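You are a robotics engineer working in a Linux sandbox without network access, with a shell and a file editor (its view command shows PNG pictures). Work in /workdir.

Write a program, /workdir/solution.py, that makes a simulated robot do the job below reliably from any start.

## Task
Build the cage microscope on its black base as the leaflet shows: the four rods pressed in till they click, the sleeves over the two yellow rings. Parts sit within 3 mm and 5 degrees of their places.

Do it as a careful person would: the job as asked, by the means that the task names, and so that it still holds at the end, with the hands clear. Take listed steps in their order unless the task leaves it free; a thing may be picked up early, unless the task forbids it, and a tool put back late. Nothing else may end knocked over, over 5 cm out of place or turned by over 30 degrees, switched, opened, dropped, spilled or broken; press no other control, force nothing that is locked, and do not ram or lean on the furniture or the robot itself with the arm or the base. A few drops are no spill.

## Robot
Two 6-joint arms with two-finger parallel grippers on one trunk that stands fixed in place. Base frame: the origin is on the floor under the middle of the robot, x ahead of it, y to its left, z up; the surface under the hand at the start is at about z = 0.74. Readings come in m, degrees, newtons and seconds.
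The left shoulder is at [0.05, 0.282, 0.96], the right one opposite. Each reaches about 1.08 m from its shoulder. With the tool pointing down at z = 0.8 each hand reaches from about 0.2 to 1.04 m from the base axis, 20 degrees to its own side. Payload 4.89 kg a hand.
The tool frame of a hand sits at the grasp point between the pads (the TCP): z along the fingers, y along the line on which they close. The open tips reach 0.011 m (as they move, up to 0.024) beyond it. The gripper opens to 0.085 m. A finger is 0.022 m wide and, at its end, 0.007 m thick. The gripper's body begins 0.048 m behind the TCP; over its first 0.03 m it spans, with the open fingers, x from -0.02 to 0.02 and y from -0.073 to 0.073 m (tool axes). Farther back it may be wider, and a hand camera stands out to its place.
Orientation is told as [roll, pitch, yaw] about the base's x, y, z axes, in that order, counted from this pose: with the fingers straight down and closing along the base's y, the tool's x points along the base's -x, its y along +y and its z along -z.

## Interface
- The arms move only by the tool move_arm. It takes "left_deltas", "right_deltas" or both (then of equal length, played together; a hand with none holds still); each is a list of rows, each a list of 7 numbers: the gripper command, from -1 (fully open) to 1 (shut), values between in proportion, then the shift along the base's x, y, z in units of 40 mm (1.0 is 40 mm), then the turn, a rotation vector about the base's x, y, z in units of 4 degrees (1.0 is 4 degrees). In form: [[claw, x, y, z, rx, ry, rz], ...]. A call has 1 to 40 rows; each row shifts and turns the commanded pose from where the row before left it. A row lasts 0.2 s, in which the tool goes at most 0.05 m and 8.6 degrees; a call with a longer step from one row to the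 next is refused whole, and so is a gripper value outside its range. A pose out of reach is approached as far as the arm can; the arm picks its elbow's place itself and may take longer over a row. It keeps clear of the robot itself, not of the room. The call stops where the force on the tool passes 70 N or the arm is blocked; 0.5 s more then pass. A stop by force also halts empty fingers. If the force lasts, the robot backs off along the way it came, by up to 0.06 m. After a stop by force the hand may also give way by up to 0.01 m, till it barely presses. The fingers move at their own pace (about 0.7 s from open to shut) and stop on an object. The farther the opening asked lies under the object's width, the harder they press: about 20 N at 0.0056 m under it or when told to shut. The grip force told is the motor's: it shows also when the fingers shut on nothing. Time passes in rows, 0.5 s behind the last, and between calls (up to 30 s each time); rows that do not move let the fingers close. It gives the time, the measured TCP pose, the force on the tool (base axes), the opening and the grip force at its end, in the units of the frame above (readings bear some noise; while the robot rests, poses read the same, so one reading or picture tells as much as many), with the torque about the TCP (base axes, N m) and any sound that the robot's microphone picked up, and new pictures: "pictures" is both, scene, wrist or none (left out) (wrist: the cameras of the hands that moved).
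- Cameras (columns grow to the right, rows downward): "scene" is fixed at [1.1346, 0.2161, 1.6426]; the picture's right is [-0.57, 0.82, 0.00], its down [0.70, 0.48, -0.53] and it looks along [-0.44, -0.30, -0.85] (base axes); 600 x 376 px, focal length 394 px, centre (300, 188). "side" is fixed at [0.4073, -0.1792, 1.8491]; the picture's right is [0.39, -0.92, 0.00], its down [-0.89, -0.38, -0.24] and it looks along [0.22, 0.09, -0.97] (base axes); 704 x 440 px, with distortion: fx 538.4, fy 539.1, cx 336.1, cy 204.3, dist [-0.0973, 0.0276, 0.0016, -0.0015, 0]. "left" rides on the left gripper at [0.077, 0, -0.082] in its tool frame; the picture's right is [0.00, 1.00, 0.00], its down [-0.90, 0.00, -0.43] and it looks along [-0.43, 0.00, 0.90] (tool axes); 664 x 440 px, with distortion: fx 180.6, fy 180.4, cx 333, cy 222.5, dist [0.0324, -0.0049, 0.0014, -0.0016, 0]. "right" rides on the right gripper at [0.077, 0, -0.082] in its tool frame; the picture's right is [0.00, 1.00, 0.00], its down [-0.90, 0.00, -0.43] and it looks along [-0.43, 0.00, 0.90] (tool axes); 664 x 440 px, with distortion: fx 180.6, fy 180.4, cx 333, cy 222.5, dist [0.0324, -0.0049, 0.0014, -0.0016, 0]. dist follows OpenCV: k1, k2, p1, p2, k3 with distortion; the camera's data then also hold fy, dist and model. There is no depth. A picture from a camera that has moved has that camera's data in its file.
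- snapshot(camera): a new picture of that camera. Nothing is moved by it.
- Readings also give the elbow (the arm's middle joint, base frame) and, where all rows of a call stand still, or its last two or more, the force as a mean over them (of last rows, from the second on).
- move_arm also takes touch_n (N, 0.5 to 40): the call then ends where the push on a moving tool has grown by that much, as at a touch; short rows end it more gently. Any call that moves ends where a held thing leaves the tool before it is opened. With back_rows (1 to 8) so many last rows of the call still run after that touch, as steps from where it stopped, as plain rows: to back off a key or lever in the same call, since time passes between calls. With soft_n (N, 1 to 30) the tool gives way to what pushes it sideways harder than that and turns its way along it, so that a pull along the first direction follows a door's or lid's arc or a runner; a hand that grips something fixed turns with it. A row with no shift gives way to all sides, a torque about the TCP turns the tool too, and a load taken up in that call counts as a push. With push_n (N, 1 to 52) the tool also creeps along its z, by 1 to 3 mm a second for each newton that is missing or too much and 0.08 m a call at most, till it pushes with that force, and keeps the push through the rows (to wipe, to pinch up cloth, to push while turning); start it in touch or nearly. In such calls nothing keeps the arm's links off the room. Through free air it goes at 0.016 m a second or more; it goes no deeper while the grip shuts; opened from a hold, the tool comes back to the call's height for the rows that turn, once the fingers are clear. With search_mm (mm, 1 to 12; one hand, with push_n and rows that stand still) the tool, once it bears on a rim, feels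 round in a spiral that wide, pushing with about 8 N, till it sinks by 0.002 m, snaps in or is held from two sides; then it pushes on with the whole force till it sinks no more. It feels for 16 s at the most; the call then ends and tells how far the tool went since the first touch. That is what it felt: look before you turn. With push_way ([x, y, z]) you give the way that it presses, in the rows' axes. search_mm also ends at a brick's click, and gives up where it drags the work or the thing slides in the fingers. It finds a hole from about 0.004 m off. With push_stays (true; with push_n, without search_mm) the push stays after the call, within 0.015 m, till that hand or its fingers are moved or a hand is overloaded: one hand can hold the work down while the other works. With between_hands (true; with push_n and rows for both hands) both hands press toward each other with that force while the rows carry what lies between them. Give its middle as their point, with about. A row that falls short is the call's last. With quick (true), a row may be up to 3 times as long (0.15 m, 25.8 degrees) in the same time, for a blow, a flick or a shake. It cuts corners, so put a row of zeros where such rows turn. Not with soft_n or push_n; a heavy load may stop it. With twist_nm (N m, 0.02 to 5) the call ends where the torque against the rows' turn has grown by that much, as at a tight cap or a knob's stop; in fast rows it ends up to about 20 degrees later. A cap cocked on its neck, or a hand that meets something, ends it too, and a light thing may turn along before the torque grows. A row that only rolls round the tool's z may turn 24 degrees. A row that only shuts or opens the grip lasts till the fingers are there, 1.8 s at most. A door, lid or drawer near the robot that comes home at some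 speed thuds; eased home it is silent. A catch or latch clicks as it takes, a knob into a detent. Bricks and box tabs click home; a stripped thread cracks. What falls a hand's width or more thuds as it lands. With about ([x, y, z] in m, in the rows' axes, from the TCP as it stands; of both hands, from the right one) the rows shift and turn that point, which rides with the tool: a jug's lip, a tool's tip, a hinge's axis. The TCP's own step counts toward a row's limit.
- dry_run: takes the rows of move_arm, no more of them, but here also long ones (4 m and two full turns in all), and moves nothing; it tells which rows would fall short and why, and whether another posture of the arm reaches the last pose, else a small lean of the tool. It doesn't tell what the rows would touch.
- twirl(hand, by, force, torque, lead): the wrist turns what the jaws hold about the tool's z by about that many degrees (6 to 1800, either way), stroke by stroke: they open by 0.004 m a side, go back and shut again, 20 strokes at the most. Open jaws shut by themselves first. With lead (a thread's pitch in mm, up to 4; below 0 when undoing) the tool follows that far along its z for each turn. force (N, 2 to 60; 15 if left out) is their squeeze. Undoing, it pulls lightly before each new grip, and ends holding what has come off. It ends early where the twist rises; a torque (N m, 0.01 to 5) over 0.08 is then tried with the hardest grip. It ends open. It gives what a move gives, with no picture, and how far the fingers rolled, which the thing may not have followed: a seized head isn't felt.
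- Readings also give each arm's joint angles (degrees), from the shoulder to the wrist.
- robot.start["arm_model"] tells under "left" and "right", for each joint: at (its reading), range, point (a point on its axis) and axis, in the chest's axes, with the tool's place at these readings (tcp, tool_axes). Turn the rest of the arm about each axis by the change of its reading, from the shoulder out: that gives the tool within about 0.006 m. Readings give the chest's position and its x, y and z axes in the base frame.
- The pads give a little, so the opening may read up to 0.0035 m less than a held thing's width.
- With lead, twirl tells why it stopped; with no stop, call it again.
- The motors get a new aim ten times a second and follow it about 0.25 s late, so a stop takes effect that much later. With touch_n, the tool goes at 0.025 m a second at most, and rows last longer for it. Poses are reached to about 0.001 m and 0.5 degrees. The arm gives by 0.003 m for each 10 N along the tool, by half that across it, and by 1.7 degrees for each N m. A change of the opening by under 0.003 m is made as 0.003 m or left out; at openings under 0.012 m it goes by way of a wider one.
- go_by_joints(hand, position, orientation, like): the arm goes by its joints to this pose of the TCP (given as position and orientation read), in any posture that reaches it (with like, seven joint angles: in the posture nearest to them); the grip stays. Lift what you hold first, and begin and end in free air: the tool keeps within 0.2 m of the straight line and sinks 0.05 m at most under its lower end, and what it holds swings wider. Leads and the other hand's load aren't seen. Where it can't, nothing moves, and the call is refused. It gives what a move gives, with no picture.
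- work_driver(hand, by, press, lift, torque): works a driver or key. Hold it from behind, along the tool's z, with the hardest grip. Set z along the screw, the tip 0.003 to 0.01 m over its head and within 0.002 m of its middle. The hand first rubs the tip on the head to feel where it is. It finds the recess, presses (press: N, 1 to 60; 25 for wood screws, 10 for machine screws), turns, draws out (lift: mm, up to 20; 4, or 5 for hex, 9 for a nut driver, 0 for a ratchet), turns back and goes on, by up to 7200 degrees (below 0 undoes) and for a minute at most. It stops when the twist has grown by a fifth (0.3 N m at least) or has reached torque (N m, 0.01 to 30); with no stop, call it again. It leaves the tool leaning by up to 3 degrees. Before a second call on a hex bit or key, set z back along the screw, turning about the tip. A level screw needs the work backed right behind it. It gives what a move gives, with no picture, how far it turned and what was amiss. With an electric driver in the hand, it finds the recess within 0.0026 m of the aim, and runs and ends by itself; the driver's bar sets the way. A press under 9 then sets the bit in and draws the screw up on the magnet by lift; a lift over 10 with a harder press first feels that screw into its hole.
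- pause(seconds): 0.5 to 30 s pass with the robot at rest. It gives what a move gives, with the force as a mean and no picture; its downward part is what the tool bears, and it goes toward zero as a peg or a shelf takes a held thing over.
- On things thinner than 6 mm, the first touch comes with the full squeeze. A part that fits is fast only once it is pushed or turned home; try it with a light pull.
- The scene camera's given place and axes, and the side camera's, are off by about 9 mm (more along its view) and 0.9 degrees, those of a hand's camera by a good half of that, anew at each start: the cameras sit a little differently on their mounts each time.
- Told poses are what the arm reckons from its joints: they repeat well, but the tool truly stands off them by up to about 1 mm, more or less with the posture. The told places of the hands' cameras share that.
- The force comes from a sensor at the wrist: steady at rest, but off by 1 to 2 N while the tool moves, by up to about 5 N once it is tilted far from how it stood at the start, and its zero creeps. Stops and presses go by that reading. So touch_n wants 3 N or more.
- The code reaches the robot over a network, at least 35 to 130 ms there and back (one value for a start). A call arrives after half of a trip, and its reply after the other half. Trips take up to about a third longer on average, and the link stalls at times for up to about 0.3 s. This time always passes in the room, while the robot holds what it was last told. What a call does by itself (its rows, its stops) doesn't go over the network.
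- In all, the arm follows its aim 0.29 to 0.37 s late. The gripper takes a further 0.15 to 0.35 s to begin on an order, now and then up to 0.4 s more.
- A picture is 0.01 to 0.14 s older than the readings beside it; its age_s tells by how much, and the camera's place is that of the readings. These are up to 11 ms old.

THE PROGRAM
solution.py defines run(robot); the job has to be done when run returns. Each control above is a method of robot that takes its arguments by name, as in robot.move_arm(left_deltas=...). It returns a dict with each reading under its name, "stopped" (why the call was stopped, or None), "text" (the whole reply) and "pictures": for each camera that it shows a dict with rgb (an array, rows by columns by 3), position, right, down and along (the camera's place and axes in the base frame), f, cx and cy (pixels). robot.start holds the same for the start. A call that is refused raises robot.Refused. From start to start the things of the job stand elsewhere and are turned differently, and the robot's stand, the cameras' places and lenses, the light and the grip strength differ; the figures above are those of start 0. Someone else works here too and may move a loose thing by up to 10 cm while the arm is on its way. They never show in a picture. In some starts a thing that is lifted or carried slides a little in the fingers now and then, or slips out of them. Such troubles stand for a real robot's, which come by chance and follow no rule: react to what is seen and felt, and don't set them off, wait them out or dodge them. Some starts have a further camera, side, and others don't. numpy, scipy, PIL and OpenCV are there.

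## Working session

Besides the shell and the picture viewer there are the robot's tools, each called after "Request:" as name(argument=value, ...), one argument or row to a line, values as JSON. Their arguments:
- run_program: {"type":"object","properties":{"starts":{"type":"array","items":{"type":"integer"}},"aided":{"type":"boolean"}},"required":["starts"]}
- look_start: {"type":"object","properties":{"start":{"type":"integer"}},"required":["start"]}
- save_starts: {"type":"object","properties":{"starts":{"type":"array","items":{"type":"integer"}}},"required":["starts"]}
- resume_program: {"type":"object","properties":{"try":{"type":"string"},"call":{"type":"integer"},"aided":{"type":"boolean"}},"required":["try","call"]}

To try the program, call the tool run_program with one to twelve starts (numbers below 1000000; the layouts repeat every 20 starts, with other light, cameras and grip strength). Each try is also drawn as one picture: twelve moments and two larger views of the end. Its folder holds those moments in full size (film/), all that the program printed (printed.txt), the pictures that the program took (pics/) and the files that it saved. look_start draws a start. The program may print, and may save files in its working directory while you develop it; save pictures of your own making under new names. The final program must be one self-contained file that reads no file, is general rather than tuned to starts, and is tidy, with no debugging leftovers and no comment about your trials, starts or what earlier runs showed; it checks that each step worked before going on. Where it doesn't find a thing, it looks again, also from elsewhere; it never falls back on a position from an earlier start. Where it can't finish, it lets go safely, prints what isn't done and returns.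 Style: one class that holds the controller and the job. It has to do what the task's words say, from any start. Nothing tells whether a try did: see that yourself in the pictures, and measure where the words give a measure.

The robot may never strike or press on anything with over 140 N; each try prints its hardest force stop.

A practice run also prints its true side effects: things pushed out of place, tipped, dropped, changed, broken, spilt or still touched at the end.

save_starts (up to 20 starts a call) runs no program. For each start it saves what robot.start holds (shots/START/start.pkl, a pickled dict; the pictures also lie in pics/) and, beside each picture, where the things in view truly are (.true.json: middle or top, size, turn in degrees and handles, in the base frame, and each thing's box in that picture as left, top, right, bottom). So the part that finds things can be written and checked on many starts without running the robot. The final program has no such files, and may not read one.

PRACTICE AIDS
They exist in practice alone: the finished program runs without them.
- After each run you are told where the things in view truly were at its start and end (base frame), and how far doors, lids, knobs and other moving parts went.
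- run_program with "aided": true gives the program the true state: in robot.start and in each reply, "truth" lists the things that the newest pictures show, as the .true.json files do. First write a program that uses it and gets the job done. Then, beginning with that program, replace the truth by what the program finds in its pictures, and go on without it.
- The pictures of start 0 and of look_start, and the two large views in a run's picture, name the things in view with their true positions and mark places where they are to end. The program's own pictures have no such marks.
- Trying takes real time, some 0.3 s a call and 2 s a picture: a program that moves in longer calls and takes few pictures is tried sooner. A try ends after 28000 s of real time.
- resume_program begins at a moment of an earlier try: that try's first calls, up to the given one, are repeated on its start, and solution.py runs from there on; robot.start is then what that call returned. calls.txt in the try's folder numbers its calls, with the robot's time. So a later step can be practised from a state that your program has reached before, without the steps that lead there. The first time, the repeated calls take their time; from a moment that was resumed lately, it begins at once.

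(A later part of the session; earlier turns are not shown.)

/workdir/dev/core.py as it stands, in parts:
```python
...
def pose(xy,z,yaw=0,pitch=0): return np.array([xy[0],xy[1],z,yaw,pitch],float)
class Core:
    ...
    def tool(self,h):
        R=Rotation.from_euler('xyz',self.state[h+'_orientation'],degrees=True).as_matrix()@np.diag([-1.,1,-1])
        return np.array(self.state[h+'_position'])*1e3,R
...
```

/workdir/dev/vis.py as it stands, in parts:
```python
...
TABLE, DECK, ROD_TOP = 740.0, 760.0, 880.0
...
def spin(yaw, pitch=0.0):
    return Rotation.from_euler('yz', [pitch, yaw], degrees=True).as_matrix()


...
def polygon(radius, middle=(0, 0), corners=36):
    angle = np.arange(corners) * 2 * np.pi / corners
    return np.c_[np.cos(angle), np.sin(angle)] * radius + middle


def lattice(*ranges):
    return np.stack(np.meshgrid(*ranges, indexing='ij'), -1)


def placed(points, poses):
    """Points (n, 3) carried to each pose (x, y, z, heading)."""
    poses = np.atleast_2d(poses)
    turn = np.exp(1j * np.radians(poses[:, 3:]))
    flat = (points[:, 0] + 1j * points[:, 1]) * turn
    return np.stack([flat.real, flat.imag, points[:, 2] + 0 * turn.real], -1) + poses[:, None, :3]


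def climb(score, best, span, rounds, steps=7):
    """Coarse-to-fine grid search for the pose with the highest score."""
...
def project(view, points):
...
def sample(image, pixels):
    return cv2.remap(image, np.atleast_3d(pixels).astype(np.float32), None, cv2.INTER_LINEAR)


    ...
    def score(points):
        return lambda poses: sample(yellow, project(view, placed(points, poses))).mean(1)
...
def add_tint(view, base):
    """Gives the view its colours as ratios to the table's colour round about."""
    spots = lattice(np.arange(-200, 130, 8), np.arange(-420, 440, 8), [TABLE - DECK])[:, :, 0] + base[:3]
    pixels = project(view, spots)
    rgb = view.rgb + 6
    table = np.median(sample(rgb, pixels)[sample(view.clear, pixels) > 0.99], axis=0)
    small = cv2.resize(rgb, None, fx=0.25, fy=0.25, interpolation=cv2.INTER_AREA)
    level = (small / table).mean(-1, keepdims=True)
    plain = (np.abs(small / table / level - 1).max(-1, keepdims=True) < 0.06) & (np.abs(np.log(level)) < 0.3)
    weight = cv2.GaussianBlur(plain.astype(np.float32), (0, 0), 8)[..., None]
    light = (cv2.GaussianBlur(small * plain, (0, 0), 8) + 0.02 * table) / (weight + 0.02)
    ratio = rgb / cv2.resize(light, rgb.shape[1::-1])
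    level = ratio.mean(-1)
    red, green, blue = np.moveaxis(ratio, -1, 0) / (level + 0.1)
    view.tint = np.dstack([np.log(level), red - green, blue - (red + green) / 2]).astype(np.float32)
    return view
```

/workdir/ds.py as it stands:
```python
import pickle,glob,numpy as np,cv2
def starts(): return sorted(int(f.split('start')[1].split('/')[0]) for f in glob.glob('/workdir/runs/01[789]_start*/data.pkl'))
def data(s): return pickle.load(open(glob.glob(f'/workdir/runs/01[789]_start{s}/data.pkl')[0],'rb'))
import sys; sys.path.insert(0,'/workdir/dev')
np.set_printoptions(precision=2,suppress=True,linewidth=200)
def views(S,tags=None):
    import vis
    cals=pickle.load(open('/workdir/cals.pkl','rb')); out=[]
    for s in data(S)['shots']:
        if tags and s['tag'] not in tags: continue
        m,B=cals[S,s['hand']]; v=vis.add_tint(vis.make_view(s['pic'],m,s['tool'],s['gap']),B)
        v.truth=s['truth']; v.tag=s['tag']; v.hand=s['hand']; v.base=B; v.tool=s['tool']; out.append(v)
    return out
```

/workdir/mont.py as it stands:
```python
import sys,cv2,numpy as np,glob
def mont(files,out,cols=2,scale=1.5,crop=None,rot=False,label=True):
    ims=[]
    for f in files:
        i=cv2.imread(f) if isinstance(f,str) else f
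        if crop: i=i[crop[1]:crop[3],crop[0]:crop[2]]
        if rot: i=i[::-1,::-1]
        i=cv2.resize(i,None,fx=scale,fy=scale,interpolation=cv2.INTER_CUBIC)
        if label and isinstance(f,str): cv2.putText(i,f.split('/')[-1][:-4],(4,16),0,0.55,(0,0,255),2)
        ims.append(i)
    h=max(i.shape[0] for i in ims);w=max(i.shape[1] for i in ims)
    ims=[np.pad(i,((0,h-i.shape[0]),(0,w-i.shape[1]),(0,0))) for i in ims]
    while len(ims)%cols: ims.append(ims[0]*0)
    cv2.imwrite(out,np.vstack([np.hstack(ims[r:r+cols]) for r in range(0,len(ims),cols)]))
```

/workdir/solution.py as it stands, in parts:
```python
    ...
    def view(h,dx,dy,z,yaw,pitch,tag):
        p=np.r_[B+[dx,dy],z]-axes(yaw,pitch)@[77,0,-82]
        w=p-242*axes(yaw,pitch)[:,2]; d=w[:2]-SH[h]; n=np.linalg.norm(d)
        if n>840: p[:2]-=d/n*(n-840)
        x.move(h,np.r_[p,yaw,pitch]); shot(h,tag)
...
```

View /workdir/v/a.png

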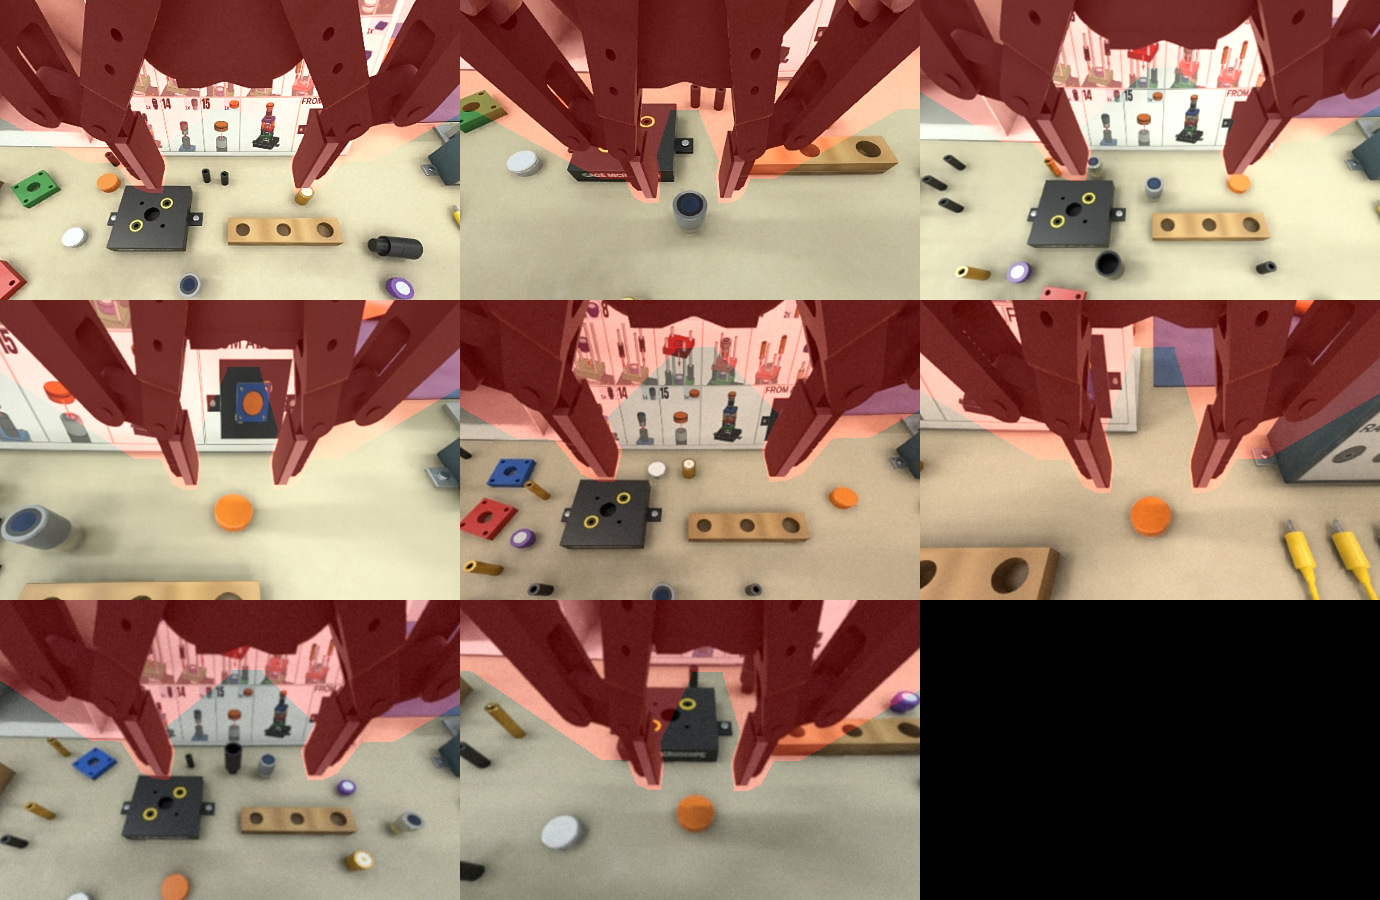

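```bash
cd /workdir; cat >> dev/vis.py <<'E'


# Ranges of log brightness, redness and blueness, all relative to the table.
COLOURS = {
    'black': ((-5, -0.10, -0.10), (-0.85, 0.06, 0.25)),
    'slate': ((-5, -0.20, 0.05), (-0.50, 0.02, 0.60)),
    'grey': ((-0.55, -0.08, 0.09), (0.60, 0.00, 0.21)),
    'white': ((0.18, -0.09, 0.09), (1.00, 0.00, 0.22)),
    'steel': ((-0.80, -0.06, -0.20), (-0.30, 0.05, 0.20)),
    'brass': ((-0.90, 0.10, -0.70), (0.30, 0.30, -0.33)),
    'wood': ((-0.80, 0.10, -0.42), (0.05, 0.24, -0.15)),
    'orange': ((-0.90, 0.34, -0.85), (0.10, 0.66, -0.42)),
    'red': ((-1.20, 0.45, -0.55), (0.00, 1.40, -0.10)),
    'green': ((-1.30, -0.75, -0.30), (-0.10, -0.28, 0.10)),
    'blue': ((-1.20, -0.40, 0.50), (0.05, -0.14, 1.10)),
    'purple': ((-1.00, 0.07, 0.25), (0.00, 0.30, 0.70)),
}
COLOUR_SLACK = np.array([0.25, 0.06, 0.07])


def likeness(tint, low, high):
    excess = np.maximum(low - tint, tint - high) / COLOUR_SLACK
    return np.clip(1 - excess.max(-1), 0, 1)


def rectangle(length, width):
    corners = np.array([[1, -1], [1, 1], [-1, 1], [-1, -1], [1, -1]]) * [length / 2, width / 2]
    return np.vstack([np.linspace(a, b, int(np.abs(b - a).max() / 3), endpoint=False) for a, b in zip(corners, corners[1:])])


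def prism(outline, bottom, top, side=None, face=None):
    """One piece of a shape; with no height it is a mark on a face. A number as outline is a diameter."""
    outline = polygon(outline / 2, corners=12 + 4 * int(outline / 4)) if np.isscalar(outline) else outline
    return SimpleNamespace(outline=outline, bottom=bottom, top=top, side=side, face=face or side)


def plate_shape(colour):
    holes = [prism(polygon(3.3, hole, 12), 10, 10) for hole in product((-20, 20), repeat=2)]
    return [prism(rectangle(54, 54), 0, 10, colour), prism(20.3, 10, 10)] + holes


SHAPES = {
    'lamp': [prism(24, 0, 26, 'brass'), prism(18, 26, 26, 'white'), prism(6, 26, 26)],
    'diffuser': [prism(30.5, 0, 11, None, 'white')],
    'short sleeve': [prism(14, 0, 25, 'black', 'slate'), prism(6.7, 25, 25)],
    'long sleeve': [prism(14, 0, 35, 'brass'), prism(6.7, 35, 35)],
    'green plate': plate_shape('green'), 'red plate': plate_shape('red'), 'blue plate': plate_shape('blue'),
    'cell': [prism(27, 6, 15, 'purple'), prism(17, 15, 15, 'white')],
    'objective': [prism(26.5, 20, 33, 'steel', 'grey'), prism(20, 0, 20, 'steel'), prism(17, 33, 33, 'slate'), prism(10, 33, 33)],
    'draw tube': [prism(29.7, 14, 54, 'black', 'slate'), prism(20, 0, 14, 'black'), prism(24, 54, 54)],
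    'eyepiece': [prism(28.3, 18, 40, 'grey'), prism(23, 0, 18, 'steel'), prism(21, 40, 40, 'slate'), prism(15, 40, 40)],
    'cover': [prism(35.3, 0, 12, 'orange')],
}
UPRIGHT = np.eye(3), np.zeros(3)


def contour(view, shape, rest, pose):
    """The edges of a shape that face the camera: middles, outward normals and lengths in the picture, inner colours."""
    eye = rest[0].T @ (spin(pose[3]).T @ (view.origin - pose[:3]) - rest[1])
    ends, middles, colours, sharp = [], [], [], []
    for piece in shape:
        start, stop = piece.outline, np.roll(piece.outline, -1, 0)
        facing = ((stop - start) @ [[0, -1], [1, 0]] * (eye[:2] - start)).sum(1) > 0
        solid = piece.top > piece.bottom
        lines = []
        for z, shown, colour in ((piece.top, eye[2] > piece.top, piece.face), (piece.bottom, eye[2] < piece.bottom, piece.side))[:1 + solid]:
            for a, b, near in zip(start, stop, facing & solid):
                if shown or near:
                    lines.append(((*a, z), (*b, z), None if shown and near else colour if shown else piece.side, z == piece.top))
        levels = np.linspace(piece.bottom, piece.top, int(np.ceil((piece.top - piece.bottom) / 3)) + 1)
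        for corner in start[facing != np.roll(facing, 1)]:
            lines += [((*corner, a), (*corner, b), piece.side, True) for a, b in zip(levels, levels[1:])]
        for a, b, colour, crisp in lines:
            ends.append((a, b, (*start.mean(0), (piece.bottom + piece.top) / 2)))
            colours.append(COLOURS.get(colour, np.full((2, 3), 9)))
            sharp.append(crisp)
    ends = np.array(ends) @ rest[0].T + rest[1]
    first, last, inside = np.moveaxis(project(view, placed(ends.reshape(-1, 3), pose)).reshape(-1, 3, 2), 1, 0)
    length = np.linalg.norm(last - first, axis=1) + 1e-6
    normal = (last - first) @ [[0, -1], [1, 0]] / length[:, None]
    normal *= np.sign((normal * (first - inside)).sum(1))[:, None]
    length *= sample(view.clear, [(first + last) / 2])[0] > 0.99
    low, high = np.moveaxis(colours, 1, 0)
    return SimpleNamespace(view=view, points=ends[:, :2].mean(1), normal=normal, low=low, high=high,
                           coloured=length * (low[:, 0] < 9), crisp=length * sharp)


def colour_score(contours, poses):
    """The share of the contours that has the right colour inside and another one outside."""
    total = 0
    for c in contours:
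        pixels = project(c.view, placed(c.points, poses))
        inner, outer = (likeness(sample(c.view.tint, pixels + d * c.normal), c.low, c.high) for d in (-1.5, 2.5))
        total = total + (inner - outer) @ c.coloured
    return total / (sum(c.coloured.sum() for c in contours) + 10)


def edge_score(contours, poses):
    """The mean step of colour across the contours."""
    total = 0
    for c in contours:
        pixels = project(c.view, placed(c.points, poses))
        step = sample(c.view.soft, pixels + 0.6 * c.normal) - sample(c.view.soft, pixels - 0.6 * c.normal)
        total = total + np.linalg.norm(step, axis=-1) ** 0.7 @ c.crisp
    return total / (sum(c.crisp.sum() for c in contours) + 10)


def fit(views, shape, rest, pose, score, span, rounds, steps=7):
    contours = [contour(view, shape, rest, pose) for view in views]
    return climb(lambda poses: score(contours, poses), pose, span, rounds, steps)
E
python3 - <<'E'
s=open('/workdir/dev/vis.py').read()
s=s.replace("    view.tint = np.dstack","    view.soft = cv2.GaussianBlur(np.sqrt(ratio).astype(np.float32), (0, 0), 0.7)\n    view.tint = np.dstack")
open('/workdir/dev/vis.py','w').write(s)
E
cat >> ds.py <<'E'
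NAME={'lamp puck':'lamp','opal diffuser':'diffuser','short cage sleeve':'short sleeve','long cage sleeve':'long sleeve','green cage plate':'green plate','red cage plate':'red plate','blue cage plate':'blue plate','specimen cell':'cell','cage objective':'objective','draw tube':'draw tube','cage eyepiece':'eyepiece','eyepiece cover':'cover'}
E
cat > t3.py <<'E'
from ds import *
from vis import *
import collections,time
R=collections.defaultdict(list); PR=collections.defaultdict(list)
for S in starts():
  for v in views(S,('close','cal','rack')):
    for t in v.truth:
      c=np.array(t['centre'])*1e3; n=NAME[t['name']]
      d=c-v.origin; ang=np.degrees(np.arctan2(np.hypot(*d[:2]),-d[2]))
      if t['tilt']>3 or np.linalg.norm(d)>(260 if 'plate' in n else 215) or ang>42: continue
      if sample(v.clear,project(v,c+np.c_[polygon(t['size'][0]*500),np.full(36,c[2]-740)])[None]).min()<.9: continue
      p=np.r_[c[:2],740,t['yaw']]; pl='plate' in n
      p1,s1=fit([v],SHAPES[n],UPRIGHT,p,colour_score,(4,4,0,4*pl),2)
      p2,s2=fit([v],SHAPES[n],UPRIGHT,p1,edge_score,(2,2,0,3*pl),4)
      u=d[:2]/np.linalg.norm(d[:2]); e=p2[:2]-c[:2]; e1=p1[:2]-c[:2]
      R[n].append((np.tan(np.radians(ang)),e@u,u[0]*e[1]-u[1]*e[0],e1@u,s1,s2,p2[3]-p[3],S))
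      if not pl:
        rr=np.arange(1,20,.1); top=740+SHAPES[n][0].top; ring=polygon(1)
        I=sample(v.soft,project(v,np.concatenate([p2[:2]+ring[:,None]*rr[None,:,None],np.full((36,len(rr),1),top)],-1)))
        PR[n].append(np.linalg.norm(np.gradient(I,axis=1),axis=-1).mean(0))
for n,r in R.items():
  r=np.array(r); k=np.polyfit(r[:,0],r[:,1],1)
  print(f'{n:13s}',len(r),'radial',r[:,1].mean().round(2),r[:,1].std().round(2),'max',np.abs(r[:,1]).max().round(1),'fit',k,'lat',r[:,2].mean().round(2),r[:,2].std().round(2),'col',r[:,3].mean().round(2),r[:,3].std().round(2),'s1',np.percentile(r[:,4],[0,10,50]),'s2',np.percentile(r[:,5],[0,50]),'yaw',r[:,6].std().round(2))
  if n in PR:
    m=cv2.GaussianBlur(np.mean(PR[n],0)[None],(0,0),1.5)[0]; print('     diam',[(round(2*rr[i],1),round(m[i]*1e3)) for i in range(1,len(m)-1) if m[i]>m[i-1] and m[i]>m[i+1] and m[i]>.003])
E
time python3 t3.py
```

```text
short sleeve  170 radial -0.52 0.74 max 3.1 fit [-0.87 -0.07] lat 0.09 0.63 col -0.43 0.93 s1 [0.51 0.62 0.84] s2 [0.24 0.31] yaw 0.0
     diam [(np.float64(6.4), 29), (np.float64(13.8), 24)]
diffuser      36 radial -0.64 0.45 max 1.4 fit [ 0.39 -0.84] lat 0.19 0.58 col -1.02 0.98 s1 [0.82 0.83 0.85] s2 [0.22 0.28] yaw 0.0
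     diam [(np.float64(30.2), 18)]
eyepiece      49 radial -0.08 0.57 max 1.7 fit [-0.87  0.4 ] lat 0.04 0.63 col 0.16 0.6 s1 [0.48 0.53 0.63] s2 [0.14 0.17] yaw 0.0
     diam [(np.float64(14.8), 10), (np.float64(21.8), 30), (np.float64(28.2), 9)]
red plate     50 radial -0.41 0.6 max 1.5 fit [ 0.15 -0.5 ] lat 0.2 0.63 col -0.31 0.77 s1 [0.54 0.59 0.9 ] s2 [0.22 0.28] yaw 0.35
objective     42 radial -0.08 0.63 max 1.4 fit [ 0.55 -0.37] lat 0.09 0.52 col -0.64 0.89 s1 [0.24 0.34 0.44] s2 [0.16 0.19] yaw 0.0
     diam [(np.float64(10.0), 9), (np.float64(17.6), 34), (np.float64(26.2), 13)]
long sleeve   106 radial -0.32 0.73 max 3.2 fit [-0.41 -0.13] lat 0.11 0.66 col 0.29 0.99 s1 [0.15 0.44 0.68] s2 [0.19 0.27] yaw 0.0
     diam [(np.float64(6.6), 43), (np.float64(13.6), 18)]
green plate   46 radial -0.26 0.72 max 1.8 fit [ 0.81 -0.71] lat 0.28 0.62 col 0.04 0.86 s1 [0.62 0.74 0.93] s2 [0.21 0.26] yaw 0.36
blue plate    37 radial -0.4 0.66 max 1.6 fit [-0.31 -0.21] lat 0.1 0.68 col 0.26 0.97 s1 [0.56 0.72 0.9 ] s2 [0.26 0.29] yaw 0.33
lamp          35 radial -0.04 0.54 max 1.1 fit [ 0.31 -0.21] lat 0.21 0.56 col 0.24 0.68 s1 [0.42 0.51 0.72] s2 [0.17 0.26] yaw 0.0
     diam [(np.float64(5.2), 18), (np.float64(17.4), 26), (np.float64(23.6), 13)]
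cell          45 radial 0.07 0.76 max 2.2 fit [-1.01  0.55] lat 0.03 0.64 col 0.16 0.76 s1 [0.74 0.78 0.85] s2 [0.21 0.24] yaw 0.0
     diam [(np.float64(16.2), 26), (np.float64(26.6), 11), (np.float64(32.4), 3), (np.float64(34.6), 3), (np.float64(36.0), 3), (np.float64(39.2), 3)]
draw tube     55 radial -0.41 0.55 max 1.8 fit [-0.15 -0.32] lat 0.03 0.6 col -0.09 0.58 s1 [0.5  0.56 0.6 ] s2 [0.21 0.26] yaw 0.0
     diam [(np.float64(23.2), 27), (np.float64(29.6), 27)]
cover         40 radial -0.53 0.76 max 1.8 fit [-0.33 -0.38] lat 0.06 0.64 col -0.35 0.55 s1 [0.53 0.63 0.92] s2 [0.16 0.19] yaw 0.0
     diam [(np.float64(35.2), 11)]
real	0m17.872s
user	0m17.339s
sys	0m0.585s
```

```bash
cd /workdir; sed -i "s/prism(18, 26, 26, 'white'), prism(6, 26, 26)/prism(17.4, 26, 26, 'white'), prism(5.2, 26, 26)/; s/prism(17, 15, 15, 'white')/prism(16.2, 15, 15, 'white')/; s/prism(27, 6, 15/prism(26.7, 6, 15/; s/prism(17, 33, 33, 'slate')/prism(17.6, 33, 33, 'slate')/; s/prism(24, 54, 54)/prism(23.2, 54, 54)/; s/prism(21, 40, 40, 'slate'), prism(15, 40, 40)/prism(21.8, 40, 40, 'slate'), prism(14.8, 40, 40)/; s/prism(6.7, /prism(6.5, /" dev/vis.py
cat > t4.py <<'E'
from ds import *
from vis import *
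import collections,time
R=collections.defaultdict(list); Z=collections.defaultdict(list)
for S in starts():
  G=collections.defaultdict(list)
  for v in views(S,('close','cal','rack','survey')):
    for t in v.truth:
      c=np.array(t['centre'])*1e3; n=NAME[t['name']]
      d=c-v.origin; ang=np.degrees(np.arctan2(np.hypot(*d[:2]),-d[2]))
      if t['tilt']>3 or np.linalg.norm(d)>330 or ang>50 or v.tool[1][2,2]>-.999: continue
      if sample(v.clear,project(v,c+np.c_[polygon(t['size'][0]*500),np.full(36,c[2]-740)])[None]).min()<.9: continue
      G[v.hand,n,tuple(c),t['yaw']].append(v)
  for (h,n,c,yaw),V in G.items():
      if len(V)<4: continue
      p=np.r_[c[:2],740,yaw]; pl='plate' in n
      p2,s2=fit(V,SHAPES[n],UPRIGHT,p,edge_score,(2,2,2,2*pl),4); Z[n].append(p2[2]-740)
      for v in V:
        d=p2[:3]-v.origin
        if v.tag=='close' and np.linalg.norm(d)<200:
          p3,_=fit([v],SHAPES[n],UPRIGHT,np.r_[p2[:2],740,p2[3]],edge_score,(2,2,0,3*pl),4)
          u=d[:2]/np.linalg.norm(d[:2]); e=p3[:2]-p2[:2]
          R[n].append((e@u,u[0]*e[1]-u[1]*e[0]))
for n in Z:
  r=np.array(R[n]).reshape(-1,2); print(f'{n:13s}',len(Z[n]),'z',np.median(Z[n]).round(2),np.std(Z[n]).round(2),len(r),r.mean(0),r.std(0))
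E
time python3 t4.py 2>/dev/null
```

```text
short sleeve  65 z -0.78 0.3 47 [-0.36  0.01] [0.23 0.15]
long sleeve   28 z -0.69 0.36 29 [-0.43  0.09] [0.34 0.2 ]
eyepiece      15 z -0.2 0.29 22 [-0.13 -0.03] [0.21 0.18]
lamp          16 z -0.18 0.34 23 [-0.09  0.03] [0.24 0.23]
objective     17 z -0.12 0.21 23 [ 0.07 -0.03] [0.24 0.14]
red plate     14 z -0.51 0.35 17 [-0.14  0.09] [0.15 0.17]
green plate   12 z -0.27 0.28 20 [-0.09  0.04] [0.2  0.14]
diffuser      16 z -0.94 0.37 19 [-0.56  0.08] [0.18 0.15]
cover         15 z -1.13 0.4 16 [-0.58  0.05] [0.46 0.24]
cell          15 z -0.17 0.19 20 [-0.07  0.03] [0.19 0.17]
draw tube     14 z -0.87 0.26 19 [-0.61  0.04] [0.23 0.12]
blue plate    11 z -0.25 0.31 10 [-0.09 -0.02] [0.15 0.15]
real	1m5.250s
user	1m39.870s
sys	0m1.516s
```

```bash
cd /workdir; python3 - <<'E'
s=open('/workdir/dev/vis.py').read()
a=s.index("SHAPES = {"); b=s.index("def contour(")
s=s[:a]+'''def sleeve_shape(height, side, face):
    return [prism(14, 0, height - 0.6, side, face), prism(6.5, height - 0.6, height - 0.6)]


def part(width, height, shape, droop=None):
    """A kind of part. One that can lie on its side has a droop: how far its axis then slopes to its foot."""
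    rests = {'upright': (np.eye(3), np.zeros(3))}
    if droop is not None:
        axes = spin(0, 90 - droop)
        lowest = min(axes[2] @ (p.outline[:, 0].max(), 0, p.bottom) for p in shape)
        rests['lying'] = axes, np.array([-axes[0, 2] * height / 2, 0, -lowest])
    return SimpleNamespace(width=width, height=height, shape=shape, rests=rests, droop=droop, square=width > 50)


PARTS = {
    'lamp': part(24, 26, [prism(24, 0, 26, 'brass'), prism(17.4, 26, 26, 'white'), prism(5.2, 26, 26)], 0),
    'diffuser': part(30.5, 11, [prism(30.5, 0, 10.2, None, 'white')]),
    'short sleeve': part(14, 25, sleeve_shape(25, 'black', 'slate'), 0),
    'long sleeve': part(14, 35, sleeve_shape(35, 'brass', 'brass'), 0),
    'green plate': part(54, 10, plate_shape('green')),
    'red plate': part(54, 10, plate_shape('red')),
    'blue plate': part(54, 10, plate_shape('blue')),
    'cell': part(26.7, 15, [prism(26.7, 6, 15, 'purple'), prism(16.2, 15, 15, 'white')]),
    'objective': part(26.3, 33, [prism(26.3, 20, 33, 'steel', 'grey'), prism(20, 0, 20, 'steel'),
                                 prism(17.6, 33, 33, 'slate'), prism(10, 33, 33)], 10),
    'draw tube': part(29.7, 54, [prism(29.7, 14, 53.3, 'black', 'slate'), prism(20, 0, 14, 'black'), prism(23.2, 53.3, 53.3)], 0),
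    'eyepiece': part(28.3, 40, [prism(28.3, 18, 40, 'grey'), prism(23, 0, 18, 'steel'),
                                prism(21.8, 40, 40, 'slate'), prism(14.8, 40, 40)], 0),
    'cover': part(35.3, 12, [prism(35.3, 0, 11.1, 'orange')]),
}


'''+s[b:]
s+='''

def nearest_views(views, point, count):
    shown = [v for v in views if sample(v.clear, project(v, point + np.c_[polygon(20), np.zeros(36)])[None]).mean() > 0.7]
    return sorted(shown, key=lambda v: np.linalg.norm((v.origin - point) * [1, 1, 0.5]))[:count]


def colour_spots(views, spots, colours, blur, count):
    """The spots of a level grid where most of the views show one of these colours."""
    votes, voters = 0, 1e-12
    for view in views:
        pixels = project(view, spots)
        weight = sample(view.clear, pixels) / np.linalg.norm(spots - view.origin, axis=-1) ** 3
        tint = sample(view.tint, pixels)
        votes = votes + weight * np.max([likeness(tint, *COLOURS[c]) for c in colours], axis=0)
        voters = voters + weight
    votes = cv2.GaussianBlur(votes / voters, (0, 0), blur)
    peaks = (votes > 0.25) & (votes == cv2.dilate(votes, np.ones((9, 9))))
    return spots[peaks][np.argsort(-votes[peaks])][:count]


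def sightings(views, name, low, high, is_free):
    """Every place between the corners low and high where the views may show this kind of part."""
    kind, found = PARTS[name], []
    for state, rest in kind.rests.items():
        upright = state == 'upright'
        colours = {p.face if upright else p.side for p in kind.shape if upright or p.top > p.bottom} - {None, 'steel' if upright else None}
        spots = lattice(np.arange(low[0], high[0], 2.5), np.arange(low[1], high[1], 2.5),
                        [TABLE + (kind.height if upright else kind.width / 2)])[:, :, 0]
        headings = range(0, 90, 15) if kind.square else [0] if upright else range(0, 360, 30)
        span = np.array([8, 8, 0, 0 if len(headings) == 1 else 12])
        for spot in [s for s in colour_spots(views, spots, colours, kind.width / 8, 40) if is_free(s[:2])][:8]:
            near = nearest_views(views, spot, 4)
            if near:
                pose, _ = max((fit(near, kind.shape, rest, np.r_[spot[:2], TABLE, h], colour_score, (9, 9, 0, 0), 1)
                               for h in headings), key=lambda result: result[1])
                pose, score = fit(near, kind.shape, rest, pose, colour_score, span * [.5, .5, 1, 1], 2)
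                found.append(SimpleNamespace(name=name, state=state, pose=pose, score=score))
    return found
'''
open('/workdir/dev/vis.py','w').write(s)
E
cat > t5.py <<'E'
from ds import *
from vis import *
import collections,time
cv2.setNumThreads(1)
def one(S):
  V=views(S,('survey',)); B=V[0].base; T={(NAME[t['name']],tuple(t['centre'])):t for v in V for t in v.truth}
  def free(p):
    d=p-B[:2]
    return not (np.all(np.abs(d)<[58,58]) or np.all(np.abs(d-[-15.5,300])<[90,17]) or np.all(np.abs(d-[-20,-200])<[22,78]))
  t0=time.time(); out=[]
  for n in PARTS:
    F=sightings(V,n,B[:2]+[-225,-450],B[:2]+[150,470],free); true=[];false=[]
    for (m,c),t in T.items():
      if m==n:
        g=[f for f in F if np.linalg.norm(f.pose[:2]-np.array(c[:2])*1e3)<5 and (f.state=='lying')==(t['tilt']>30)]
        true.append(max([f.score for f in g],default=-1)); F=[f for f in F if not any(f is x for x in g)]
    f=max(F,key=lambda f:f.score,default=None)
    if f: 
      on=min(T,key=lambda k:np.linalg.norm(f.pose[:2]-np.array(k[1][:2])*1e3)); dd=np.linalg.norm(f.pose[:2]-np.array(on[1][:2])*1e3)
    out.append((n,min(true),f.score if f else 0,(f.state[0]+':'+(on[0] if dd<25 else str((f.pose[:2]-B[:2]).round()))) if f else ''))
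  return S,time.time()-t0,out
if __name__=='__main__':
  from multiprocessing import Pool
  R=Pool(2).map(one,starts())
  print([round(r[1]) for r in R])
  for k,n in enumerate(PARTS):
    tr=np.array([r[2][k][1] for r in R]); fa=np.array([r[2][k][2] for r in R]); i=(tr-fa).argmin()
    print(f'{n:13s} true',np.sort(tr)[[0,1,7]],'false',np.sort(fa)[[-1,-2,7]],R[fa.argmax()][2][k][3],'| worst',R[i][0],round(tr[i]-fa[i],2),R[i][2][k][3])
E
export OMP_NUM_THREADS=1 OPENBLAS_NUM_THREADS=1; time python3 t5.py
```

```text
[9, 10, 10, 10, 10, 9, 10, 9, 9, 8, 9, 8, 9, 9]
lamp          true [-1. -1. -1.] false [0.43 0.38 0.35] l:lamp | worst 26 -1.38 l:lamp
diffuser      true [0.75 0.88 0.93] false [0.34 0.3  0.27] u:[ 136. -186.] | worst 24 0.52 u:[ 149. -337.]
short sleeve  true [-1. -1. -1.] false [0.61 0.58 0.58] l:short sleeve | worst 22 -1.61 l:short sleeve
long sleeve   true [0.58 0.59 0.71] false [0.59 0.51 0.42] l:long sleeve | worst 26 0.12 l:long sleeve
green plate   true [0.65 0.79 0.89] false [0 0 0]  | worst 32 0.65 
red plate     true [0.74 0.78 0.9 ] false [0.09 0.   0.  ] u:cover | worst 24 0.74 
blue plate    true [0.67 0.77 0.84] false [0 0 0]  | worst 28 0.67 
cell          true [0.85 0.9  0.94] false [0.18 0.18 0.16] u:[139.  11.] | worst 26 0.68 u:[139.  40.]
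objective     true [-1. -1. -1.] false [0.41 0.39 0.38] l:[ 144. -107.] | worst 26 -1.41 l:[ 144. -107.]
draw tube     true [0.53 0.64 0.7 ] false [0.37 0.36 0.34] l:draw tube | worst 30 0.27 l:draw tube
eyepiece      true [-1. -1. -1.] false [0.37 0.36 0.36] l:[150. -94.] | worst 28 -1.37 l:[150. -94.]
cover         true [0.52 0.61 0.84] false [0 0 0]  | worst 31 0.52 
real	1m15.301s
user	2m10.555s
sys	0m0.545s
```

```bash
cd /workdir; python3 - <<'E'
s=open('/workdir/dev/vis.py').read()
s=s.replace('''def colour_spots(views, spots, colours, blur, count):
    """The spots of a level grid where most of the views show one of these colours."""''','''def colour_spots(views, spots, colours, blur):
    """The spots of a level grid where the views agree on a patch of these colours, the clearest first."""''')
s=s.replace('''    votes = cv2.GaussianBlur(votes / voters, (0, 0), blur)
    peaks = (votes > 0.25) & (votes == cv2.dilate(votes, np.ones((9, 9))))
    return spots[peaks][np.argsort(-votes[peaks])][:count]''','''    votes = cv2.GaussianBlur(votes / voters, (0, 0), blur) - cv2.GaussianBlur(votes / voters, (0, 0), 3 * blur)
    peaks = (votes > 0.1) & (votes == cv2.dilate(votes, np.ones((9, 9))))
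    return spots[peaks][np.argsort(-votes[peaks])]''')
s=s.replace("kind.width / 8, 40) if is_free(s[:2])][:8]","kind.width / 8) if is_free(s[:2])][:10]")
open('/workdir/dev/vis.py','w').write(s)
E
export OMP_NUM_THREADS=1 OPENBLAS_NUM_THREADS=1; time python3 t5.py
```

```text
[12, 11, 11, 11, 12, 11, 12, 12, 11, 11, 11, 11, 12, 11]
lamp          true [-1.   -1.    0.63] false [0.43 0.38 0.35] l:lamp | worst 22 -1.36 l:lamp
diffuser      true [0.75 0.88 0.93] false [0.43 0.4  0.32] u:objective | worst 24 0.48 u:lamp
short sleeve  true [-1.   -1.    0.73] false [0.61 0.58 0.58] l:short sleeve | worst 22 -1.61 l:short sleeve
long sleeve   true [0.58 0.59 0.71] false [0.59 0.51 0.42] l:long sleeve | worst 26 0.12 l:long sleeve
green plate   true [0.65 0.79 0.89] false [0 0 0]  | worst 32 0.65 
red plate     true [0.74 0.78 0.9 ] false [0.1  0.09 0.06] u:cover | worst 28 0.68 u:cover
blue plate    true [0.76 0.77 0.84] false [0 0 0]  | worst 28 0.76 
cell          true [0.85 0.9  0.94] false [0.2  0.18 0.16] u:lamp | worst 26 0.69 u:[139.  43.]
objective     true [0.32 0.39 0.48] false [0.41 0.4  0.39] l:[ 144. -107.] | worst 29 -0.07 l:[ 143. -106.]
draw tube     true [-1.    0.64  0.7 ] false [0.42 0.37 0.34] l:draw tube | worst 34 -1.42 l:draw tube
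eyepiece      true [0.55 0.56 0.63] false [0.36 0.36 0.34] l:diffuser | worst 30 0.22 l:[154.  66.]
cover         true [0.52 0.61 0.84] false [0 0 0]  | worst 31 0.52 
real	1m32.138s
user	2m40.844s
sys	0m0.432s
```

```bash
cd /workdir; python3 - <<'E'
s=open('/workdir/dev/vis.py').read()
s=s.replace("def colour_spots(views, spots, colours, blur):","def colour_spots(views, spots, free, colours, blur):")
s=s.replace("    votes = cv2.GaussianBlur(votes / voters, (0, 0), blur) - cv2.GaussianBlur(votes / voters, (0, 0), 3 * blur)","    votes = votes / voters * free\n    votes = cv2.GaussianBlur(votes, (0, 0), blur) - 0.5 * cv2.GaussianBlur(votes, (0, 0), 3 * blur)")
s=s.replace("(votes > 0.1)","(votes > 0.15)")
s=s.replace("[s for s in colour_spots(views, spots, colours, kind.width / 8) if is_free(s[:2])][:10]","colour_spots(views, spots, is_free(spots), colours, kind.width / 8)[:10]")
open('/workdir/dev/vis.py','w').write(s)
s=open('/workdir/t5.py').read()
s=s.replace("d=p-B[:2]","d=p[...,:2]-B[:2]").replace("return not (np.all(np.abs(d)<[58,58]) or np.all(np.abs(d-[-15.5,300])<[90,17]) or np.all(np.abs(d-[-20,-200])<[22,78]))","return ~((np.abs(d)<[58,58]).all(-1)|(np.abs(d-[-15.5,300])<[90,17]).all(-1)|(np.abs(d-[-20,-200])<[22,78]).all(-1)|(d[...,0]>146))")
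s=s.replace("        true.append(","        if not g: print(S,n,np.array(c[:2])*1e3-B[:2],[(f.state[0],(f.pose[:2]-np.array(c[:2])*1e3).round(),round(f.score,2)) for f in F if np.linalg.norm(f.pose[:2]-np.array(c[:2])*1e3)<30])\n        true.append(")
open('/workdir/t5.py','w').write(s)
E
export OMP_NUM_THREADS=1 OPENBLAS_NUM_THREADS=1; time python3 t5.py
```

```text
22 lamp [ 98.74 -16.11] [('l', array([3., 2.]), np.float64(0.36))]
25 short sleeve [119.06 281.7 ] [('l', array([1., 5.]), np.float64(0.48))]
34 short sleeve [ 35.63 343.04] [('l', array([2., 2.]), np.float64(0.36))]
34 draw tube [62.63 74.04] [('u', array([-13.,  -2.]), np.float64(0.2)), ('l', array([12.,  4.]), np.float64(0.41))]
20 short sleeve [ 81.31 -79.6 ] [('l', array([ 3., -5.]), np.float64(0.52))]
27 short sleeve [ 65.81 341.16] [('l', array([3., 4.]), np.float64(0.46))]
[12, 12, 12, 12, 12, 11, 12, 11, 10, 12, 10, 12, 12, 11]
lamp          true [-1.    0.55  0.65] false [0.43 0.38 0.35] l:lamp | worst 22 -1.36 l:lamp
diffuser      true [0.75 0.88 0.93] false [0.42 0.4  0.32] u:objective | worst 24 0.48 u:lamp
short sleeve  true [-1.  -1.   0.8] false [0.61 0.58 0.58] l:short sleeve | worst 20 -1.58 l:short sleeve
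long sleeve   true [0.58 0.59 0.71] false [0.59 0.51 0.42] l:long sleeve | worst 26 0.12 l:long sleeve
green plate   true [0.65 0.79 0.89] false [0 0 0]  | worst 32 0.65 
red plate     true [0.74 0.78 0.9 ] false [0.1  0.09 0.  ] u:cover | worst 28 0.68 u:cover
blue plate    true [0.76 0.77 0.84] false [0 0 0]  | worst 28 0.76 
cell          true [0.85 0.9  0.94] false [0.2  0.19 0.17] u:lamp | worst 26 0.66 u:[139.  38.]
objective     true [0.32 0.39 0.48] false [0.39 0.39 0.36] l:[ 144. -105.] | worst 32 -0.0 l:[ 144. -105.]
draw tube     true [-1.    0.64  0.7 ] false [0.41 0.37 0.34] l:draw tube | worst 34 -1.41 l:draw tube
eyepiece      true [0.55 0.56 0.61] false [0.36 0.36 0.34] l:[ 150. -117.] | worst 29 0.21 l:[ 150. -117.]
cover         true [0.52 0.61 0.84] false [0 0 0]  | worst 31 0.52 
real	1m32.313s
user	2m41.039s
sys	0m0.468s
```

```bash
cd /workdir; python3 - <<'E'
s=open('/workdir/dev/vis.py').read()
a=s.index("def sightings(")
s=s[:a]+'''def best_pose(views, name, state, spot, reach):
    """How a part in this state best fits the views, within reach of a spot."""
    kind = PARTS[name]
    headings = range(0, 90, 15) if kind.square else [0] if state == 'upright' else range(0, 360, 20)
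    tries = [fit(views, kind.shape, kind.rests[state], np.r_[spot[:2], TABLE, heading], colour_score,
                 (reach, reach, 0, 0), 1, 2 * int(reach / 3) + 1) for heading in headings]
    pose, _ = max(tries, key=lambda result: result[1])
    pose, score = fit(views, kind.shape, kind.rests[state], pose, colour_score, (4, 4, 0, 12 * (len(tries) > 1)), 2)
    return SimpleNamespace(name=name, state=state, pose=pose, score=score)


def sightings(views, name, low, high, is_free):
    """Every place between the corners low and high where the views may show this kind of part."""
    kind, spots = PARTS[name], []
    for height, colours in ((kind.height, {p.face for p in kind.shape} - {'steel'}),
                            (min(kind.width, kind.height) / 2, {c for p in kind.shape if p.top > p.bottom for c in (p.side, p.face)})):
        grid = lattice(np.arange(low[0], high[0], 2.5), np.arange(low[1], high[1], 2.5), [TABLE + height])[:, :, 0]
        for spot in colour_spots(views, grid, is_free(grid), colours - {None}, kind.width / 8)[:8]:
            if all(np.linalg.norm((spot - other)[:2]) > 7 for other in spots):
                spots.append(spot)
    return [best_pose(near, name, state, spot, 9 if state == 'upright' else 12)
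            for spot in spots if (near := nearest_views(views, spot, 4)) for state in kind.rests]
'''
open('/workdir/dev/vis.py','w').write(s)
E
cat >> ds.py <<'E'
def overlay(v,shape,rest,pose,half=40,S=4):
    import vis
    c=vis.contour(v,shape,rest,pose); px=vis.project(v,vis.placed(c.points,pose))[0]; m=px.mean(0).astype(int)-half
    im=np.pad(v.rgb,((400,400),(400,400),(0,0)))[m[1]+400:m[1]+400+2*half,m[0]+400:m[0]+400+2*half,::-1]
    im=cv2.resize((255*(im/255)**.8).astype(np.uint8),None,fx=S,fy=S,interpolation=cv2.INTER_CUBIC)
    for p,w,k in zip(px,c.coloured,c.crisp):
        if w or k: cv2.circle(im,tuple(((p-m+.5)*S-.5).round().astype(int)),1,(0,0,255) if w else (255,255,0),-1)
    return im[::-1,::-1].copy()
E
cat > t6.py <<'E'
from ds import *
from vis import *
from mont import mont
ims=[]
for S,n,tags in ((34,'draw tube',('survey',)),(34,'draw tube',('close','cal')),(20,'draw tube',('survey','close')),(26,'objective',('close',))):
  V=views(S,tags); t=[t for t in V[-1].truth+V[0].truth if NAME[t['name']]==n][0]; c=np.array(t['centre'])*1e3
  if S==26: V=V[-3:]
  near=nearest_views(V,c,4); f=best_pose(near,n,'lying',c,12); print(t,f.pose-np.r_[c[:2],0,0],f.score)
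  k=PARTS[n]
  for d in (0,180):
    p,s=fit(near,k.shape,k.rests['lying'],f.pose+[0,0,0,d],colour_score,(15,15,0,15),3,11); p2,s2=fit(near,k.shape,k.rests['lying'],p,edge_score,(2,2,0,4),3); print('  ',p2-np.r_[c[:2],0,0],round(s,2),round(s2,3))
  ims+=([overlay(v,k.shape,k.rests['lying'],f.pose) for v in near]*2)[:4]
mont(ims,'v/a.png',4,1)
E
python3 t6.py
```

```text
{'name': 'draw tube', 'centre': [0.728, 0.054, 0.755], 'size': [0.03, 0.03, 0.054], 'yaw': 107.0, 'tilt': 90, 'foot_top_z': [0.737, 0.772]} [  0.8   0.  740.   16. ] 0.5284034906444531
   [  0.91  -0.83 740.    18.13] 0.53 0.274
   [ 14.51   3.67 740.   197.52] 0.43 0.216
{'name': 'draw tube', 'centre': [0.728, 0.054, 0.755], 'size': [0.03, 0.03, 0.054], 'yaw': 107.0, 'tilt': 90, 'foot_top_z': [0.737, 0.772]} [  0.53  -0.8  740.    18.4 ] 0.5760385505444467
   [  0.43  -0.91 740.    17.73] 0.58 0.273
   [ 13.57   3.29 740.   196.92] 0.45 0.156
{'name': 'draw tube', 'centre': [0.715, -0.478, 0.755], 'size': [0.03, 0.03, 0.054], 'yaw': 174.0, 'tilt': 90, 'foot_top_z': [0.734, 0.776]} [ -0.53   0.53 740.   264.  ] 0.7171790257844877
   [ -0.53   0.43 740.   263.73] 0.71 0.341
   [ -2.   -13.15 740.   443.88] 0.5 0.223
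{'name': 'cage objective', 'centre': [0.877, -0.599, 0.752], 'size': [0.027, 0.027, 0.033], 'yaw': 28.0, 'tilt': 79, 'foot_top_z': [0.73, 0.774]} [  2.2  -2.2 740.  276. ] 0.29253662332769653
   [  3.53  -0.81 740.   270.24] 0.3 0.16
   [  0.64 -16.77 740.   469.16] 0.23 0.142
```

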